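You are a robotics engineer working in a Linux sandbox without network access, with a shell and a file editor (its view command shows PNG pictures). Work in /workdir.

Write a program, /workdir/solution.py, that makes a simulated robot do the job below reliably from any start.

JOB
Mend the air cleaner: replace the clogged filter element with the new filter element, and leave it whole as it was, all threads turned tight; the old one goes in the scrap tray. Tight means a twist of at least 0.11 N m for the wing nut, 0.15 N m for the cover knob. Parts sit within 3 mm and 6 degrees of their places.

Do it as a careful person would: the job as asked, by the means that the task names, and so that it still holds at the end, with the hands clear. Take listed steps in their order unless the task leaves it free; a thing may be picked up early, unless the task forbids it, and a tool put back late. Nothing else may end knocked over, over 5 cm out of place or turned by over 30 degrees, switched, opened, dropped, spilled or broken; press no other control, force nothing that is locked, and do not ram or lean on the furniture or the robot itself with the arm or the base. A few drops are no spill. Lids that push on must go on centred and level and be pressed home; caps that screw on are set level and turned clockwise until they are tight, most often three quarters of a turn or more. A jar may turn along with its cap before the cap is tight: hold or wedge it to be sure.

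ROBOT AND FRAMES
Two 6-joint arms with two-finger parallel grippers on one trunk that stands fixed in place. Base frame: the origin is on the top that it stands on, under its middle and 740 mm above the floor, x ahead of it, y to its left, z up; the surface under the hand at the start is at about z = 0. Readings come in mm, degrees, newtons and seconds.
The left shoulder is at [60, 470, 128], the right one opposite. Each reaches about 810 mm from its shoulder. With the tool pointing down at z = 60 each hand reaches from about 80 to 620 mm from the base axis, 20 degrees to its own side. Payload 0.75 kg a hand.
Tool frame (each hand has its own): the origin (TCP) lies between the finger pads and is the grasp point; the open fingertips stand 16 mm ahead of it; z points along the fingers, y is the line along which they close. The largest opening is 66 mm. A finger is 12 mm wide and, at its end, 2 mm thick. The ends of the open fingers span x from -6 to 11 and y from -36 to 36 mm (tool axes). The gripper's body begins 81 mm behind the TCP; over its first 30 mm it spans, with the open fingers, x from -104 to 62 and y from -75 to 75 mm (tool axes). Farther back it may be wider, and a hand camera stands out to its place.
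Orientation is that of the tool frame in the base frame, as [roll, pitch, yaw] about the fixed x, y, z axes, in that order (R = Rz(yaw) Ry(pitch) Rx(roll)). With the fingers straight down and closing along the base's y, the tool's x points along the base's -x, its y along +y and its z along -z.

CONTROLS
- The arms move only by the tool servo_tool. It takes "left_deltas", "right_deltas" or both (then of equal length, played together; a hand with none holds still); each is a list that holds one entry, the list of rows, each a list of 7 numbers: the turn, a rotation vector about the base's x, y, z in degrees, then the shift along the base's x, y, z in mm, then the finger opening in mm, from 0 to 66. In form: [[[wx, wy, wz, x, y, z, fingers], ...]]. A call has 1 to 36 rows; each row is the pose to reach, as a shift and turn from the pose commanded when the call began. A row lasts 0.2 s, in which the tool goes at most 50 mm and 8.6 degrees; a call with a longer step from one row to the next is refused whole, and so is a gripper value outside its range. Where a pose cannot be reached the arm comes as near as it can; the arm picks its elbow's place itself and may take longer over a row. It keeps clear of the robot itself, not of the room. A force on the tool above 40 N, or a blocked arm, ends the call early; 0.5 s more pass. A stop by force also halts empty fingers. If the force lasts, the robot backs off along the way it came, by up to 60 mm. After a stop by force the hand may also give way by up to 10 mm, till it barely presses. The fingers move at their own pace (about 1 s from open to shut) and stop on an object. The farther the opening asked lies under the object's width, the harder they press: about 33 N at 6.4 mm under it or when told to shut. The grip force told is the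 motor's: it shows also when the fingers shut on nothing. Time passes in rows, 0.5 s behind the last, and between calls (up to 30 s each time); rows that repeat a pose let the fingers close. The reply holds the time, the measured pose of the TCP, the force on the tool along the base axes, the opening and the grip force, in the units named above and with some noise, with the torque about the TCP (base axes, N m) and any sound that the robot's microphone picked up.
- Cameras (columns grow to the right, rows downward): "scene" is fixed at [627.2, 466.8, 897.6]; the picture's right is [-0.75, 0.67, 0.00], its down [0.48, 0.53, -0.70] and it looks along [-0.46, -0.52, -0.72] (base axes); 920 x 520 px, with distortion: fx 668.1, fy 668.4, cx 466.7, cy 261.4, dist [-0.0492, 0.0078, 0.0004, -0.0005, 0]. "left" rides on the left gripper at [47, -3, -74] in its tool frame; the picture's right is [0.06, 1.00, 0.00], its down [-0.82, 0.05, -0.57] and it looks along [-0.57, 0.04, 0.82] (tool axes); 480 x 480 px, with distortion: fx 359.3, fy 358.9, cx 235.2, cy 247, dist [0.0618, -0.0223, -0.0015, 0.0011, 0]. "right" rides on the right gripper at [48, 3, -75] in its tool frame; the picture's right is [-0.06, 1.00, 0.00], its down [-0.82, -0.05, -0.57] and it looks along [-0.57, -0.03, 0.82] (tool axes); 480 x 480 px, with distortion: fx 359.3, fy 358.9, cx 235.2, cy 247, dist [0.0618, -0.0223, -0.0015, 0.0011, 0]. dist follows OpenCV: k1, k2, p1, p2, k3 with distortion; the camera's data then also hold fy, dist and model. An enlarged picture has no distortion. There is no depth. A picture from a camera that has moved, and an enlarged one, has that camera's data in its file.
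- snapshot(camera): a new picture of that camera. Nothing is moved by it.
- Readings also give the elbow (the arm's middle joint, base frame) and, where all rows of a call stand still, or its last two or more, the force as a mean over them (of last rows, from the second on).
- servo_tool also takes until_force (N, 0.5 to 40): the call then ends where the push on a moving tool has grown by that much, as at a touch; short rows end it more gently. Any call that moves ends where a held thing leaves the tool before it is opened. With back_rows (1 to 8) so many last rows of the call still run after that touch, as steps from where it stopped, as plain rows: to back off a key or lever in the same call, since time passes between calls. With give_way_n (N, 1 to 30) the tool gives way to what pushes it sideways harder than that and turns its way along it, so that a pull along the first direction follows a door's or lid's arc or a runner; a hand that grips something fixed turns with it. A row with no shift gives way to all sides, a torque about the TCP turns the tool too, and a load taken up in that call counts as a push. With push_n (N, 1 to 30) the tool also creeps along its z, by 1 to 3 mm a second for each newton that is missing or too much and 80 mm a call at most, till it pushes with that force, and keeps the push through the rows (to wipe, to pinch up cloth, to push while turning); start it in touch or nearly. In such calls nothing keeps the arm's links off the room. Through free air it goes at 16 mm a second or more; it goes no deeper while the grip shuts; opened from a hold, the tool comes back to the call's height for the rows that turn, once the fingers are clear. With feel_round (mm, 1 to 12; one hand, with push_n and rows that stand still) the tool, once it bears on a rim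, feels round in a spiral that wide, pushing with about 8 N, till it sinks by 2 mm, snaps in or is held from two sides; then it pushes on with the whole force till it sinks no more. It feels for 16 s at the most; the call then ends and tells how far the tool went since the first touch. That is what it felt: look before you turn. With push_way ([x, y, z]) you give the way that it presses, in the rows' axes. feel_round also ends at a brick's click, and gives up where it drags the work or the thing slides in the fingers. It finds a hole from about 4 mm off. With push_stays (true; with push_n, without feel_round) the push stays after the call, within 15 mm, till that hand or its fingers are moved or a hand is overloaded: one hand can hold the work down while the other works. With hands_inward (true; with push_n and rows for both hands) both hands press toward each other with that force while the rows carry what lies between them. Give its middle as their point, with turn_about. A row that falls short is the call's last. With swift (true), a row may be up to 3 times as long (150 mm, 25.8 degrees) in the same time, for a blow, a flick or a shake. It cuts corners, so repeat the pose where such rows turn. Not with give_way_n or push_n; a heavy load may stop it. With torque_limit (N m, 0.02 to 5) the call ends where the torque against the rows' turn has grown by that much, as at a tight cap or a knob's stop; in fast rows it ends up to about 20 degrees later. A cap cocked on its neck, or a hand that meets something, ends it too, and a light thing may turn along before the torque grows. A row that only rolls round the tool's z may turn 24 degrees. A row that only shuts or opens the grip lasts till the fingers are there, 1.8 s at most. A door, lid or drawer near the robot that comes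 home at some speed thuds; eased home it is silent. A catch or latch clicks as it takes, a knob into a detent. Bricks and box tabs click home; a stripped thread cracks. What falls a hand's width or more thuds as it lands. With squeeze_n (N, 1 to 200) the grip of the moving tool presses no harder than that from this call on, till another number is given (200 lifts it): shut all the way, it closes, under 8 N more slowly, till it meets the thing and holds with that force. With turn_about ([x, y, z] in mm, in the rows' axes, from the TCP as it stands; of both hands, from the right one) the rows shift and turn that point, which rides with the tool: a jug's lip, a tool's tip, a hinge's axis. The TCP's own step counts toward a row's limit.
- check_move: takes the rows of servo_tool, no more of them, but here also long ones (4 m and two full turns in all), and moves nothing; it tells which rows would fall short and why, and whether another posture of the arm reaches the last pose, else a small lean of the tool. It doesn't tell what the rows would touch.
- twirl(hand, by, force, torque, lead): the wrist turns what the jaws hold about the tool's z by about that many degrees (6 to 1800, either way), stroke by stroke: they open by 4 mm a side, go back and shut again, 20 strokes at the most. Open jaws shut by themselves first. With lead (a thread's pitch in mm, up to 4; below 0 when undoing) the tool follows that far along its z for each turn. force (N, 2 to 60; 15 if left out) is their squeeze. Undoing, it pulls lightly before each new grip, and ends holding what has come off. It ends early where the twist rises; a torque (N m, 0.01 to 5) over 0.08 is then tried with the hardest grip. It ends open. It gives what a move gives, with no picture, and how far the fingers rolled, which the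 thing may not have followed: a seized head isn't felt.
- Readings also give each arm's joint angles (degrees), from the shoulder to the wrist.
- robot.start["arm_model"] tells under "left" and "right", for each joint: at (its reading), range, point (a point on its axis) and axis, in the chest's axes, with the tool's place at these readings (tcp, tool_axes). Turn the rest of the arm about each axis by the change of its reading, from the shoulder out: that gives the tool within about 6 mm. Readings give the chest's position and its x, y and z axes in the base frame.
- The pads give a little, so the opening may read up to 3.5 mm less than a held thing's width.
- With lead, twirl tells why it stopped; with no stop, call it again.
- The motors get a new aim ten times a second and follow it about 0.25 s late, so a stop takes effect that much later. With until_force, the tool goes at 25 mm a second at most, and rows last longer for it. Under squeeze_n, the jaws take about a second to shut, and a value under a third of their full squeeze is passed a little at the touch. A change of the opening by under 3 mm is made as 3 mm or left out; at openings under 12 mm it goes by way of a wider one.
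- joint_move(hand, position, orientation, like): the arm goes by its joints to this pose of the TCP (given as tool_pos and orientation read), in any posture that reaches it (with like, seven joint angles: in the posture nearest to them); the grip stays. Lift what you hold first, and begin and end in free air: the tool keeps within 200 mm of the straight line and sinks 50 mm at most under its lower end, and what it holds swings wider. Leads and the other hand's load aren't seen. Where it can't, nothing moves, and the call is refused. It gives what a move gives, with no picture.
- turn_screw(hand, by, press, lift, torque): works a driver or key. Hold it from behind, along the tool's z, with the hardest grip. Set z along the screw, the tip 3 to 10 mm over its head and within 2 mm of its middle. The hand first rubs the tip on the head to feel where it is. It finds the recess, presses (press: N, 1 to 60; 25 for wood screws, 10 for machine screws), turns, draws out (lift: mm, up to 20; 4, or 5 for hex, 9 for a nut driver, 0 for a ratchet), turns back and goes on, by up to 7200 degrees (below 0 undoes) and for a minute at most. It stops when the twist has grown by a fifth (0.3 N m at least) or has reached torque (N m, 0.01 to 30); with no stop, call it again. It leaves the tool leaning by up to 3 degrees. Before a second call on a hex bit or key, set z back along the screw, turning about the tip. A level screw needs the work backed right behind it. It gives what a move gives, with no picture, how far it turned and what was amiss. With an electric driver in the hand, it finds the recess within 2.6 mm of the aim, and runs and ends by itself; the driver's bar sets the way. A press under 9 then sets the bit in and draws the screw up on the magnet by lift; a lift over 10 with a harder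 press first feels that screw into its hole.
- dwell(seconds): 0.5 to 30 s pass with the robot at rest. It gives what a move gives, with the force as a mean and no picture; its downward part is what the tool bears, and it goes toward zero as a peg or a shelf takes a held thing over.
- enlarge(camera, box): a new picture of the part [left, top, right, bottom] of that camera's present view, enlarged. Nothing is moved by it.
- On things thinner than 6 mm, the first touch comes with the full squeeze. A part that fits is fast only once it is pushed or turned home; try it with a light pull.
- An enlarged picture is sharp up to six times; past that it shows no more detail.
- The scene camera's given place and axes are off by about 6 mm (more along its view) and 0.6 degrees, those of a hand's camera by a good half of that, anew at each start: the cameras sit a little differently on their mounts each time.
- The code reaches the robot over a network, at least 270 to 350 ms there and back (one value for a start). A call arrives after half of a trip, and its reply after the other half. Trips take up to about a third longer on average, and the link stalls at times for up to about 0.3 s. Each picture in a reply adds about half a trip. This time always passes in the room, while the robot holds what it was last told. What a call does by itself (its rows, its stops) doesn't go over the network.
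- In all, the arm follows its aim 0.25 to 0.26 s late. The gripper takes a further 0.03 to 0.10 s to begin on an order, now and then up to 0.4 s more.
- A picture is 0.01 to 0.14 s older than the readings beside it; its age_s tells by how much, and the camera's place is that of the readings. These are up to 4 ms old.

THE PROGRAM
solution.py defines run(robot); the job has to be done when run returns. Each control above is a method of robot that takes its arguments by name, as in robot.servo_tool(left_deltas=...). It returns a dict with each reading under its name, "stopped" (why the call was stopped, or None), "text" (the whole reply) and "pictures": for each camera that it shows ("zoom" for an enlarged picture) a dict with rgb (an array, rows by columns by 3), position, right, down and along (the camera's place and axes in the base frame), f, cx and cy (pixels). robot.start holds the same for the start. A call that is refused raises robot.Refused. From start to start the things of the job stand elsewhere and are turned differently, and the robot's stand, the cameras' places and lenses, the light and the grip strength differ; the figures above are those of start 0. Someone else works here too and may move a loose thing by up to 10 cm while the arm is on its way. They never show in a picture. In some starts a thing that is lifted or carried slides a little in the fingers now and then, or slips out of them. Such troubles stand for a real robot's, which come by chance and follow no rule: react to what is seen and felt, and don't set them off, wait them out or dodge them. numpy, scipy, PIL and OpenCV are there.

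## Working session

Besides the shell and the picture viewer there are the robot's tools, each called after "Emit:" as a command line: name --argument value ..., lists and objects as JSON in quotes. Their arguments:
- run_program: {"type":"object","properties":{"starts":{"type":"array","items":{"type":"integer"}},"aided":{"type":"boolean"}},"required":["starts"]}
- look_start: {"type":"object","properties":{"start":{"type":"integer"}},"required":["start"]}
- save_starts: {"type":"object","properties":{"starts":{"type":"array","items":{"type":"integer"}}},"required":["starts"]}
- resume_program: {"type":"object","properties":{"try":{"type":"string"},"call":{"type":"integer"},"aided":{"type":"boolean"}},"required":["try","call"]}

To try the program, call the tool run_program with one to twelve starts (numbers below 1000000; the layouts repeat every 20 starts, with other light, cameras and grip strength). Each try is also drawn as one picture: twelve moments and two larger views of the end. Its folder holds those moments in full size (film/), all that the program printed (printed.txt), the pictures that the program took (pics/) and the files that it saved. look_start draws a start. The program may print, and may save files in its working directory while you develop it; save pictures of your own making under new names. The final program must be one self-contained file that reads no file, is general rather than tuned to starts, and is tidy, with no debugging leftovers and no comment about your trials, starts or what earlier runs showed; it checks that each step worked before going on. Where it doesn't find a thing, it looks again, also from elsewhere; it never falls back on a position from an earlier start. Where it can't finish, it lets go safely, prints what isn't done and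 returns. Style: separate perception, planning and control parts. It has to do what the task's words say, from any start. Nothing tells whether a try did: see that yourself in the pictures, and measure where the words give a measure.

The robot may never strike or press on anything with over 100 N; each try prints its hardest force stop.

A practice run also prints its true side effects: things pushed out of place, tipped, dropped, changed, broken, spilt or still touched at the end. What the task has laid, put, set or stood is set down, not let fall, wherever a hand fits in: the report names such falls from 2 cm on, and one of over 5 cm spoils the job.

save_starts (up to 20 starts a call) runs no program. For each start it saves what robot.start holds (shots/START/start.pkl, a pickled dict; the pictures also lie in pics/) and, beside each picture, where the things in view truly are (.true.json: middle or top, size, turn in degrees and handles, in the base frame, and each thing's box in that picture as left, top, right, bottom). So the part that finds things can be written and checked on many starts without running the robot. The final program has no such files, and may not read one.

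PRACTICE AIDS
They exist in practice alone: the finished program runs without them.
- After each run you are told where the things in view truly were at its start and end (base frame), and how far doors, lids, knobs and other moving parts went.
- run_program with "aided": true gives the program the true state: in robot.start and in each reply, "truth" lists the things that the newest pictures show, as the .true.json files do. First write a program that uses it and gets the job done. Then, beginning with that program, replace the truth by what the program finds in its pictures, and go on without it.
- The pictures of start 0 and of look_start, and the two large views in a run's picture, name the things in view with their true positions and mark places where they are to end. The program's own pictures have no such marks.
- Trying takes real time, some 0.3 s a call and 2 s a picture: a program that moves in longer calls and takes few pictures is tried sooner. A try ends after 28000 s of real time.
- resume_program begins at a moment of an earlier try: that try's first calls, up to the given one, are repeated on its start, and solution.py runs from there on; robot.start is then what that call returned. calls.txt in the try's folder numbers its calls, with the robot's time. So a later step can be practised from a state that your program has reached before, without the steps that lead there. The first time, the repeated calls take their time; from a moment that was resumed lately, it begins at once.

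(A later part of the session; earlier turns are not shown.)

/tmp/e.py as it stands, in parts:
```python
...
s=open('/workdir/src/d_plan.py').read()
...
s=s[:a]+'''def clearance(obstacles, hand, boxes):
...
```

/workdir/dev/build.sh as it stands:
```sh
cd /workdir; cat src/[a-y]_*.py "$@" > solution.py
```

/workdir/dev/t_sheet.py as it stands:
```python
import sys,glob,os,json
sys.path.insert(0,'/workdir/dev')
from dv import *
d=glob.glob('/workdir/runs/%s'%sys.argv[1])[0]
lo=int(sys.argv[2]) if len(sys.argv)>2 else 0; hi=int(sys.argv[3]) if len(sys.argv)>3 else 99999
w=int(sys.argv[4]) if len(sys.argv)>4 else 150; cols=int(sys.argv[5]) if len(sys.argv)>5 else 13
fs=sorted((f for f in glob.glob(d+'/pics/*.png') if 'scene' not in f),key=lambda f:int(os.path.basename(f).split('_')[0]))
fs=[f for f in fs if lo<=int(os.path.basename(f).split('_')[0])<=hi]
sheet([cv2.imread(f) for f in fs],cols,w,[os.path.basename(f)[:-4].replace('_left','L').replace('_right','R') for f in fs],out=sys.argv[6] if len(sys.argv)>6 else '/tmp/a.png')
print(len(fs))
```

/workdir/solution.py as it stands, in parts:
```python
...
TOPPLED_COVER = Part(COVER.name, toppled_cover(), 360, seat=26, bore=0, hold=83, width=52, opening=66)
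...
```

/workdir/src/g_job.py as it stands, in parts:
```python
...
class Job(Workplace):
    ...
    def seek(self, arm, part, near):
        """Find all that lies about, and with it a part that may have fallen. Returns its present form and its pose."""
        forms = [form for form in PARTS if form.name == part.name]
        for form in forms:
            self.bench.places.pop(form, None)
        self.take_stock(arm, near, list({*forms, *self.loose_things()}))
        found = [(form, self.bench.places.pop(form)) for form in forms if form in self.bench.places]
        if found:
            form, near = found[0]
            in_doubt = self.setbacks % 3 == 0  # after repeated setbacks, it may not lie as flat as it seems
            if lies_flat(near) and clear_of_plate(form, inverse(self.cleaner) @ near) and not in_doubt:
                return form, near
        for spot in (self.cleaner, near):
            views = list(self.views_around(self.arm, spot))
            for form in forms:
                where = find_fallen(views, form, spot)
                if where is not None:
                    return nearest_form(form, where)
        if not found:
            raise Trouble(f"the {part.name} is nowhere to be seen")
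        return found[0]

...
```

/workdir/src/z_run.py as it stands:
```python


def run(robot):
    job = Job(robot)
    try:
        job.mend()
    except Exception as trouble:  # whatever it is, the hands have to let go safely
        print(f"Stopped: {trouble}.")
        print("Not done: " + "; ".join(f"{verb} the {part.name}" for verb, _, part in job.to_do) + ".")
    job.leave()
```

```bash
cd /workdir; for d in runs/068_*; do echo "=== $d $(grep -E '^(DONE|FAILED)' $d/dev.txt)"; grep -E '###|!!! TR' $d/dev.txt | cut -c1-190; done; diff old/final_066.py <(cat src/[a-z]_*.py)
```

```text
=== runs/068_start796 DONE 1075.0
### tumble [ 280. -180. 0.] 21.448262110438897 call 90
!!! TROUBLE upset<do_next_step<dn<mend injected
### seek new filter element upright [ 303.6 -199.05 22.7 ] yaw -159 tilt 0 call 149 true {'centre': [220.0, -20.0, 68.0], 'yaw': 90.0, 'tilt': 0}
### tumble [ 270. -200. 0.] 50.6826496059588 call 171
### tumble [ 270. -200. 0.] 50.6826496059588 call 209
### tumble [ 270. -200. 0.] 50.6826496059588 call 243
### RESULT element setbacks 1 [304.0, -213.0, 23.0] tilt 0
### UPSET call 462
!!! TROUBLE upset<do_next_step<dn<mend injected
### seek cover toppled [ 68.54 -186.46 40.75] yaw -141 tilt 0 call 535 true {'centre': [68.0, -186.0, 38.0], 'yaw': 39.0, 'tilt': 90}
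!!! TROUBLE see_on_bench<pick<fetch<stand_cover_up the cover is not where it was
### seek cover toppled [ 44.91 -134.27 39.25] yaw -143 tilt 20 call 610 true {'centre': [45.0, -134.0, 38.0], 'yaw': 38.0, 'tilt': 110}
### tumble [ 190. -280. 0.] -126.58769878246883 call 661
### RESULT setbacks 2 [180.0, -259.0, 42.0] tilt 0
=== runs/068_start797 DONE 1025.0
### tumble [310. 270. 0.] -6.750336380036501 call 89
!!! TROUBLE upset<do_next_step<dn<mend injected
### seek new filter element upright [316. 243.85 22.16] yaw 172 tilt 0 call 147 true {'centre': [130.0, 70.0, 68.0], 'yaw': -90.0, 'tilt': 0}
### tumble [300. 300. 0.] -3.3082733067702956 call 172
### tumble [300. 300. 0.] -3.3082733067702956 call 207
### tumble [300. 300. 0.] -3.3082733067702956 call 239
### RESULT element setbacks 1 [308.0, 273.0, 23.0] tilt 0
### UPSET call 443
!!! TROUBLE upset<do_next_step<dn<mend injected
### seek cover toppled [305.39 111.46 38.97] yaw 132 tilt 20 call 544 true {'centre': [307.0, 112.0, 38.0], 'yaw': -48.0, 'tilt': 110}
### tumble [270. 20. 0.] 176.435539867971 call 593
### RESULT setbacks 1 [278.0, 64.0, 42.0] tilt 0
=== runs/068_start804 FAILED the cover is not where it was
### tumble [120. 230. 0.] 102.74204156781734 call 93
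!!! TROUBLE upset<do_next_step<dn<mend injected
### seek new filter element upright [153.25 236.6 21.81] yaw 103 tilt 0 call 152 true {'centre': [180.0, 20.0, 68.0], 'yaw': -90.0, 'tilt': 0}
### tumble [150. 230. 0.] -70.67436406452053 call 173
### RESULT element setbacks 1 [127.0, 223.0, 23.0] tilt 0
### UPSET call 371
!!! TROUBLE upset<do_next_step<dn<mend injected
### seek cover toppled [357.85 232.05 37.64] yaw -5 tilt 0 call 441 true {'centre': [355.0, 219.0, 38.0], 'yaw': -5.0, 'tilt': 110}
!!! TROUBLE see_on_bench<pick<fetch<stand_cover_up the cover is not where it was
### seek cover toppled [359.32 236.87 38.11] yaw 132 tilt 0 call 497 true {'centre': [355.0, 219.0, 38.0], 'yaw': -5.0, 'tilt': 110}
!!! TROUBLE see_on_bench<pick<fetch<stand_cover_up the cover is not where it was
### seek cover toppled [354. 221.19 37.4 ] yaw -7 tilt 22 call 578 true {'centre': [355.0, 219.0, 38.0], 'yaw': -5.0, 'tilt': 110}
!!! TROUBLE see_on_bench<pick<fetch<stand_cover_up the cover is not where it was
=== runs/068_start811 DONE 754.4
!!! TROUBLE play<play<go_straight<rise the new filter element left the fingers
### seek new filter element upright [ 64.22 -262.31 24.2 ] yaw -10 tilt 0 call 133 true {'centre': [220.0, -20.0, 68.0], 'yaw': 90.0, 'tilt': 0}
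### RESULT element setbacks 1 [64.0, -262.0, 23.0] tilt 0
### UPSET call 332
!!! TROUBLE upset<do_next_step<dn<mend injected
### seek cover toppled [ 521.26 -205.37 38.09] yaw 114 tilt 0 call 405 true {'centre': [513.0, -179.0, 38.0], 'yaw': 112.0, 'tilt': 90}
### tumble [ 490. -240. 0.] -122.97789989931056 call 432
### RESULT setbacks 1 [475.0, -222.0, 42.0] tilt 0
177a178,182
> def toppled_cover():
>     """The cover on its flat side, open toward -y, with the origin under the middle of its wide part."""
>     return placed([block("red", 118.2, 76, 0, 52, 1), COVER.shape[1]], pose([0, -26, 38], turn([-90, 0, 0])))
> 
> 
241c246,248
< PARTS = (KNOB, COVER, NUT, WASHER, SEAL, OLD_ELEMENT, NEW_ELEMENT, TOPPLED_OLD, TOPPLED_NEW)
---
> TOPPLED_COVER = Part(COVER.name, toppled_cover(), 360, seat=26, bore=0, hold=83, width=52, opening=66)
> PARTS = (KNOB, COVER, NUT, WASHER, SEAL, OLD_ELEMENT, NEW_ELEMENT, TOPPLED_OLD, TOPPLED_NEW, TOPPLED_COVER)
> TURNED_OVER = {NEW_ELEMENT: TOPPLED_NEW, TOPPLED_NEW: NEW_ELEMENT, TOPPLED_COVER: COVER}
811,813c818,820
<     """The pose of a hand that leans an element over an edge, toward its -y and well past the element's balance."""
<     spin = arm.facing(edge[:3, 3], yaw_of(edge)) - yaw_of(edge)
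<     return edge @ pose(axes=turn([58, 0, 0])) @ downward([0, part.width / 2, part.hold], spin)
---
>     """The pose of a hand that leans a part over an edge, toward its -y and well past the part's balance."""
>     spin, lean = arm.facing(edge[:3, 3], yaw_of(edge)) - yaw_of(edge), 65 if part is TOPPLED_COVER else 58
>     return edge @ pose(axes=turn([lean, 0, 0])) @ downward([0, part.width / 2, part.hold], spin)
817,818c824,827
<     """A line on the bench over which an element can be leant, with room for the hand beside it."""
<     boxes = [(-130, -35, 50, -np.inf), (-35, 10, 30, 6), (-15, 85, 105, 19), (85, 160, 70, 70)]
---
>     """A line on the bench over which a part can be leant, with room for the hand. A held one goes toward its own -y."""
>     larger = 32 * (part is TOPPLED_COVER)
>     boxes = [(-130 - larger, -35, 50 + larger / 2, -np.inf), (-35, 10, 30, 6), (-15, 85, 105, 19), (85, 160, 70, 70)]
>     sides = [heading_of(arm.hand) - yaw_of(arm.load)] if arm.part else (0, 180)
821c830
<         for position, skew, side in product(spots[::spacing], skews, (0, 180)):
---
>         for position, skew, side in product(spots[::spacing], skews, sides):
823c832
<             if clearance(obstacles, edge @ downward([0, -100, 0], 90), boxes) > room:
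---
>             if clearance(obstacles, edge @ downward([0, -100 - larger, 0], 90), boxes) > room:
1794c1803
<         """Set the new element down leaning, so that it sinks onto its next face. Returns it in that form."""
---
>         """Set the held part down leaning, so that it sinks onto its next face. Returns it in that form."""
1797d1805
<         self.fetch(arm, form, heading_of(hand))
1801c1809
<         arm.release(58)
---
>         arm.release(form.width + 13)
1803,1804c1811,1812
<         form = NEW_ELEMENT if form is TOPPLED_NEW else TOPPLED_NEW
<         self.bench.put(form, edge @ pose([0, -form.width / 2, 0]))
---
>         form = TURNED_OVER[form]
>         self.bench.put(form, edge @ pose([0, corners_of(form.shape)[:, 1].min(), 0]))
1807c1815,1822
<     def stand_up(self, form):
---
>     def stand_cover_up(self):
>         """Turn the toppled cover onto its rim. Each further try takes it the other way round."""
>         arm, where = self.arm, self.bench.places[TOPPLED_COVER]
>         self.fetch(arm, TOPPLED_COVER, yaw_of(where) + 180 * self.setbacks)
>         self.tumble(TOPPLED_COVER, plan_tumble(self.bench.obstacles(RESERVED), arm, TOPPLED_COVER, where[:3, 3]))
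>         self.see_on_bench(self.view_of(arm, self.bench.places[COVER]), COVER)
> 
>     def stand_element_up(self, form):
1818a1834
>             self.fetch(arm, form, heading_of(tumbling_hand(arm, form, edge)))
1841c1857,1859
<             self.stand_up(form)
---
>             self.stand_element_up(form)
>         elif form is TOPPLED_COVER:
>             self.stand_cover_up()
```

```bash
cd /workdir; awk '/### seek cover/{c++} c>=3' runs/068_start804/dev.txt | grep -E "SEE|grip<|TROUBLE" | cut -c1-200
```

```text
SEE cover see_on_bench<pick c0.95 s0.83 v0.67 [343.3 184.6 8.1] moved [-2.7 0.1 -0.4 0.1 -0. -0.1] ERR [ -5.2 -13. 5.3] yaw -1.0 tilt 22.1/110
SEE cover see_on_bench<pick c0.95 s0.79 v0.63 [341.9 184.6 7.6] moved [-1.4 -0. -0.5 0.4 -0. -0.5] ERR [ -6.5 -13.3 4.9] yaw -1.6 tilt 21.7/110
593 t964 l grip<grasp<pick [349.2 215.3 86.9] h-7 tl22.8 lag [-0.8 -0.3 0. ] F [ 3 -2 0] Tz 0.09 w 52.2  
SEE cover see_held<set_down c0.93 s0.79 v0.57 [350.5 160.8 18.8] moved [ 0.5 0.8 0.9 3.7 -0.2 -0.7] ERR [-18.7 1.7 -0.2] yaw -1.6 tilt 3.7/87
SEE cover see_held<set_down c0.93 s0.68 v0.57 [350.5 159.5 18.9] moved [ 0.4 -0.5 1. 0.1 -0.3 -0.7] ERR [-18.8 2.7 -0.1] yaw -1.5 tilt 0.1/87
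606 t986 l grip<release<set_down [351.4 158. 86. ] h-90 tl0.4 lag [-1. -0.4 -0.1] F [ 0 -1 -1] Tz 0.01 w 66.0  
SEE cover see_on_bench<set_down c0.95 s0.96 v0.70 [351.6 158.4 -0.8] moved [-0.1 -0.4 -0.8 -0. 0.2 0.9] ERR [-17.5 0.8 -0.8] yaw 0.1 tilt 0.2/90
SEE cover see_on_bench<pick c0.20 s0.00 v0.00 [351.6 158.4 -0.8] moved [0. 0. 0. 0. 0. 0.] 
!!! TROUBLE see_on_bench<pick<fetch<stand_cover_up the cover is not where it was
```

```bash
cd /workdir; python - <<'EOF'
p='src/g_job.py'; s=open(p).read()
a='''            in_doubt = self.setbacks % 3 == 0  # after repeated setbacks, it may not lie as flat as it seems
'''
b='''            in_doubt = form is TOPPLED_COVER or self.setbacks % 3 == 0  # then it may not lie as flat as it seems
'''
assert s.count(a)==1
open(p,'w').write(s.replace(a,b))
EOF
sh dev/build.sh src/z_run.py; python -c "import solution"; awk 'length>120' solution.py; wc -l solution.py; grep -nE "open\(|pickle|truth|say\(" solution.py; cp solution.py old/final_069.py; cp -r src old/src_069
```

```text
1898 solution.py
```

Emit:
run_program --starts '[1312,1313,1314,1315,1316,1317,1318,1319,1322,1326,1327,1329]'

```text
start 1312: the program ran to its end; ended at 1722 s after 1204 calls; force stops 0; side effects: none; picture: runs/069_start1312/film.png
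truly, at the start (base frame, mm): new filter element middle [229.0, 246.0, 23.0], turned 56.0 degrees; air cleaner cover middle [230.0, 70.0, 68.0], turned -90.0 degrees; cover knob middle [230.0, 70.0, 121.0], turned -90.0 degrees; scrap top [350.0, -200.0, 4.0], turned -90.0 degrees; scrap tray middle [350.0, -200.0, 15.0], turned -90.0 degrees; leaflet middle [561.0, -10.0, 133.0], turned -87.0 degrees
truly, at the end (base frame, mm): air cleaner cover middle [230.0, 69.0, 68.0], turned -90.0 degrees; cover knob middle [230.0, 70.0, 121.0], turned -94.0 degrees; clogged filter element middle [347.0, -201.0, 27.0], turned -90.0 degrees; scrap top [350.0, -200.0, 4.0], turned -90.0 degrees; scrap tray middle [350.0, -200.0, 15.0], turned -90.0 degrees

start 1313: the program ran to its end; ended at 1714 s after 1196 calls; force stops 0; side effects: none; picture: runs/069_start1313/film.png
truly, at the start (base frame, mm): new filter element middle [251.0, 271.0, 23.0], turned -35.0 degrees; air cleaner cover middle [130.0, -30.0, 68.0], turned -90.0 degrees; cover knob middle [130.0, -30.0, 121.0], turned -90.0 degrees; scrap top [250.0, -300.0, 4.0], turned -90.0 degrees; leaflet middle [461.0, -89.0, 133.0], turned -79.0 degrees; scrap tray middle [250.0, -300.0, 15.0], turned -90.0 degrees
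truly, at the end (base frame, mm): air cleaner cover middle [130.0, -31.0, 68.0], turned -90.0 degrees; cover knob middle [130.0, -30.0, 121.0], turned -92.0 degrees; clogged filter element middle [248.0, -302.0, 27.0], turned -90.0 degrees; scrap top [250.0, -300.0, 4.0], turned -90.0 degrees; scrap tray middle [250.0, -300.0, 15.0], turned -90.0 degrees; leaflet middle [461.0, -89.0, 133.0], turned -79.0 degrees

start 1314: the program ran to its end; ended at 1788 s after 1261 calls; force stops 0; side effects: none; picture: runs/069_start1314/film.png
truly, at the start (base frame, mm): new filter element middle [61.0, -198.0, 23.0], turned 92.0 degrees; air cleaner cover middle [170.0, -120.0, 68.0], turned 90.0 degrees; cover knob middle [170.0, -120.0, 121.0], turned 90.0 degrees
truly, at the end (base frame, mm): air cleaner cover middle [171.0, -120.0, 68.0], turned 89.0 degrees; cover knob middle [170.0, -120.0, 121.0], turned -112.0 degrees; clogged filter element middle [48.0, 150.0, 27.0], turned 90.0 degrees; scrap top [50.0, 150.0, 4.0], turned 90.0 degrees; scrap tray middle [50.0, 150.0, 15.0], turned 90.0 degrees

start 1315: the program ran to its end; ended at 1734 s after 1279 calls; force stops 0; side effects: none; picture: runs/069_start1315/film.png
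truly, at the start (base frame, mm): new filter element middle [326.0, 200.0, 23.0], turned 11.0 degrees; air cleaner cover middle [230.0, 70.0, 68.0], turned -90.0 degrees; cover knob middle [230.0, 70.0, 121.0], turned -90.0 degrees; scrap top [350.0, -200.0, 4.0], turned -90.0 degrees; scrap tray middle [350.0, -200.0, 15.0], turned -90.0 degrees; leaflet middle [552.0, 152.0, 133.0], turned -88.0 degrees
truly, at the end (base frame, mm): air cleaner cover middle [230.0, 69.0, 68.0], turned -90.0 degrees; cover knob middle [230.0, 70.0, 121.0], turned -138.0 degrees; clogged filter element middle [348.0, -200.0, 27.0], turned -90.0 degrees; scrap top [350.0, -200.0, 4.0], turned -90.0 degrees; scrap tray middle [350.0, -200.0, 15.0], turned -90.0 degrees

start 1316: the program ran to its end; ended at 1682 s after 1191 calls; force stops 0; side effects: none; picture: runs/069_start1316/film.png
truly, at the start (base frame, mm): new filter element middle [295.0, -177.0, 23.0], turned 80.0 degrees; air cleaner cover middle [220.0, -20.0, 68.0], turned 90.0 degrees; cover knob middle [220.0, -20.0, 121.0], turned 90.0 degrees; scrap tray middle [100.0, 250.0, 15.0], turned 90.0 degrees
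truly, at the end (base frame, mm): air cleaner cover middle [220.0, -20.0, 68.0], turned 91.0 degrees; cover knob middle [220.0, -20.0, 121.0], turned -111.0 degrees; clogged filter element middle [99.0, 250.0, 27.0], turned 90.0 degrees; scrap top [100.0, 250.0, 4.0], turned 90.0 degrees; scrap tray middle [100.0, 250.0, 15.0], turned 90.0 degrees

start 1317: the program ran to its end; ended at 1758 s after 1282 calls; force stops 0; side effects: none; picture: runs/069_start1317/film.png
truly, at the start (base frame, mm): new filter element middle [321.0, 250.0, 23.0], turned -83.0 degrees; air cleaner cover middle [130.0, 70.0, 68.0], turned -90.0 degrees; cover knob middle [130.0, 70.0, 121.0], turned -90.0 degrees; scrap top [250.0, -200.0, 4.0], turned -90.0 degrees; scrap tray middle [250.0, -200.0, 15.0], turned -90.0 degrees; leaflet middle [509.0, 27.0, 133.0], turned -94.0 degrees
truly, at the end (base frame, mm): air cleaner cover middle [130.0, 70.0, 68.0], turned -91.0 degrees; cover knob middle [130.0, 70.0, 121.0], turned -94.0 degrees; clogged filter element middle [249.0, -200.0, 27.0], turned -90.0 degrees; scrap top [250.0, -200.0, 4.0], turned -90.0 degrees; scrap tray middle [250.0, -200.0, 15.0], turned -90.0 degrees

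start 1318: the program ran to its end; ended at 1828 s after 1300 calls; force stops 0; side effects: none; picture: runs/069_start1318/film.png
truly, at the start (base frame, mm): new filter element middle [328.0, 159.0, 23.0], turned 93.0 degrees; air cleaner cover middle [180.0, 120.0, 68.0], turned -90.0 degrees; cover knob middle [180.0, 120.0, 121.0], turned -90.0 degrees; scrap top [300.0, -150.0, 4.0], turned -90.0 degrees; leaflet middle [551.0, 183.0, 133.0], turned -90.0 degrees
truly, at the end (base frame, mm): air cleaner cover middle [180.0, 120.0, 68.0], turned -91.0 degrees; cover knob middle [180.0, 120.0, 121.0], turned -92.0 degrees; clogged filter element middle [300.0, -150.0, 27.0], turned -90.0 degrees; scrap top [300.0, -150.0, 4.0], turned -90.0 degrees; scrap tray middle [300.0, -150.0, 15.0], turned -90.0 degrees; leaflet middle [551.0, 183.0, 133.0], turned -90.0 degrees

start 1319: the program ran to its end; ended at 1789 s after 1344 calls; force stops 0; side effects: none; picture: runs/069_start1319/film.png
truly, at the start (base frame, mm): new filter element middle [359.0, 153.0, 23.0], turned -64.0 degrees; air cleaner cover middle [230.0, 70.0, 68.0], turned -90.0 degrees; cover knob middle [230.0, 70.0, 121.0], turned -90.0 degrees; scrap top [350.0, -200.0, 4.0], turned -90.0 degrees; scrap tray middle [350.0, -200.0, 15.0], turned -90.0 degrees; leaflet middle [603.0, 168.0, 133.0], turned -85.0 degrees
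truly, at the end (base frame, mm): air cleaner cover middle [230.0, 71.0, 68.0], turned -91.0 degrees; cover knob middle [230.0, 70.0, 121.0], turned -94.0 degrees; clogged filter element middle [350.0, -201.0, 27.0], turned -90.0 degrees; scrap top [350.0, -200.0, 4.0], turned -90.0 degrees; scrap tray middle [350.0, -200.0, 15.0], turned -90.0 degrees

start 1322: the program ran to its end; ended at 1807 s after 1319 calls; force stops 0; side effects: none; picture: runs/069_start1322/film.png
truly, at the start (base frame, mm): new filter element middle [55.0, -270.0, 23.0], turned -132.0 degrees; air cleaner cover middle [120.0, -120.0, 68.0], turned 90.0 degrees; cover knob middle [120.0, -120.0, 121.0], turned 90.0 degrees; scrap top [0.0, 150.0, 4.0], turned 90.0 degrees
truly, at the end (base frame, mm): air cleaner cover middle [120.0, -119.0, 68.0], turned 90.0 degrees; cover knob middle [120.0, -120.0, 121.0], turned -104.0 degrees; clogged filter element middle [1.0, 154.0, 27.0], turned 89.0 degrees; scrap top [0.0, 150.0, 4.0], turned 90.0 degrees; scrap tray middle [0.0, 150.0, 15.0], turned 90.0 degrees

start 1326: the program ran to its end; ended at 1940 s after 1365 calls; force stops 0; side effects: none; picture: runs/069_start1326/film.png
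truly, at the start (base frame, mm): new filter element middle [338.0, 220.0, 23.0], turned 36.0 degrees; air cleaner cover middle [230.0, 70.0, 68.0], turned -90.0 degrees; cover knob middle [230.0, 70.0, 121.0], turned -90.0 degrees; scrap top [350.0, -200.0, 4.0], turned -90.0 degrees; leaflet middle [522.0, 189.0, 133.0], turned -90.0 degrees; scrap tray middle [350.0, -200.0, 15.0], turned -90.0 degrees
truly, at the end (base frame, mm): air cleaner cover middle [230.0, 70.0, 68.0], turned -90.0 degrees; cover knob middle [230.0, 70.0, 121.0], turned -98.0 degrees; clogged filter element middle [350.0, -196.0, 27.0], turned -90.0 degrees; scrap top [350.0, -200.0, 4.0], turned -90.0 degrees; scrap tray middle [350.0, -200.0, 15.0], turned -90.0 degrees; leaflet middle [522.0, 189.0, 133.0], turned -90.0 degrees

start 1327: the program ran to its end; ended at 1720 s after 1214 calls; force stops 0; side effects: none; picture: runs/069_start1327/film.png
truly, at the start (base frame, mm): new filter element middle [370.0, 182.0, 23.0], turned -126.0 degrees; air cleaner cover middle [230.0, 70.0, 68.0], turned -90.0 degrees; cover knob middle [230.0, 70.0, 121.0], turned -90.0 degrees; scrap top [350.0, -200.0, 4.0], turned -90.0 degrees; scrap tray middle [350.0, -200.0, 15.0], turned -90.0 degrees; leaflet middle [627.0, 146.0, 133.0], turned -88.0 degrees
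truly, at the end (base frame, mm): air cleaner cover middle [230.0, 70.0, 68.0], turned -90.0 degrees; cover knob middle [230.0, 70.0, 121.0], turned -98.0 degrees; clogged filter element middle [349.0, -199.0, 27.0], turned -90.0 degrees; scrap top [350.0, -200.0, 4.0], turned -90.0 degrees; scrap tray middle [350.0, -200.0, 15.0], turned -90.0 degrees

start 1329: the program ran to its end; ended at 1708 s after 1223 calls; force stops 0; side effects: none; picture: runs/069_start1329/film.png
truly, at the start (base frame, mm): new filter element middle [299.0, 342.0, 23.0], turned -97.0 degrees; air cleaner cover middle [180.0, 20.0, 68.0], turned -90.0 degrees; cover knob middle [180.0, 20.0, 121.0], turned -90.0 degrees; scrap top [300.0, -250.0, 4.0], turned -90.0 degrees; scrap tray middle [300.0, -250.0, 15.0], turned -90.0 degrees; leaflet middle [544.0, -98.0, 133.0], turned -81.0 degrees
truly, at the end (base frame, mm): air cleaner cover middle [180.0, 19.0, 68.0], turned -90.0 degrees; cover knob middle [180.0, 20.0, 121.0], turned -91.0 degrees; clogged filter element middle [301.0, -250.0, 27.0], turned -90.0 degrees; scrap top [300.0, -250.0, 4.0], turned -90.0 degrees; scrap tray middle [300.0, -250.0, 15.0], turned -90.0 degrees
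```

```bash
cd /workdir; cmp solution.py old/final_069.py && echo same; for d in runs/069_*; do s=${d##*start}; echo "$s $(python dev/t_sheet.py 069_start$s 110 9999 90 21 /tmp/s$s.png) printed:[$(cat $d/printed.txt | tr '\n' ' ')]"; done; python - <<'EOF'
import cv2,numpy as np
S=[1312,1313,1314,1315,1316,1317,1318,1319,1322,1326,1327,1329]
for k in range(4):
    ims=[]
    for s in S[3*k:3*k+3]:
        im=cv2.imread(f'/tmp/s{s}.png'); bar=np.zeros((18,im.shape[1],3),np.uint8); cv2.putText(bar,str(s),(4,14),0,.55,(0,255,255),1); ims+=[bar,im]
    cv2.imwrite(f'/tmp/g{k}.png',np.vstack(ims))
EOF
```

```text
same
1312 101 printed:[]
1313 101 printed:[]
1314 100 printed:[]
1315 109 printed:[]
1316 102 printed:[]
1317 106 printed:[]
1318 112 printed:[]
1319 97 printed:[]
1322 99 printed:[]
1326 122 printed:[]
1327 97 printed:[]
1329 98 printed:[]
```

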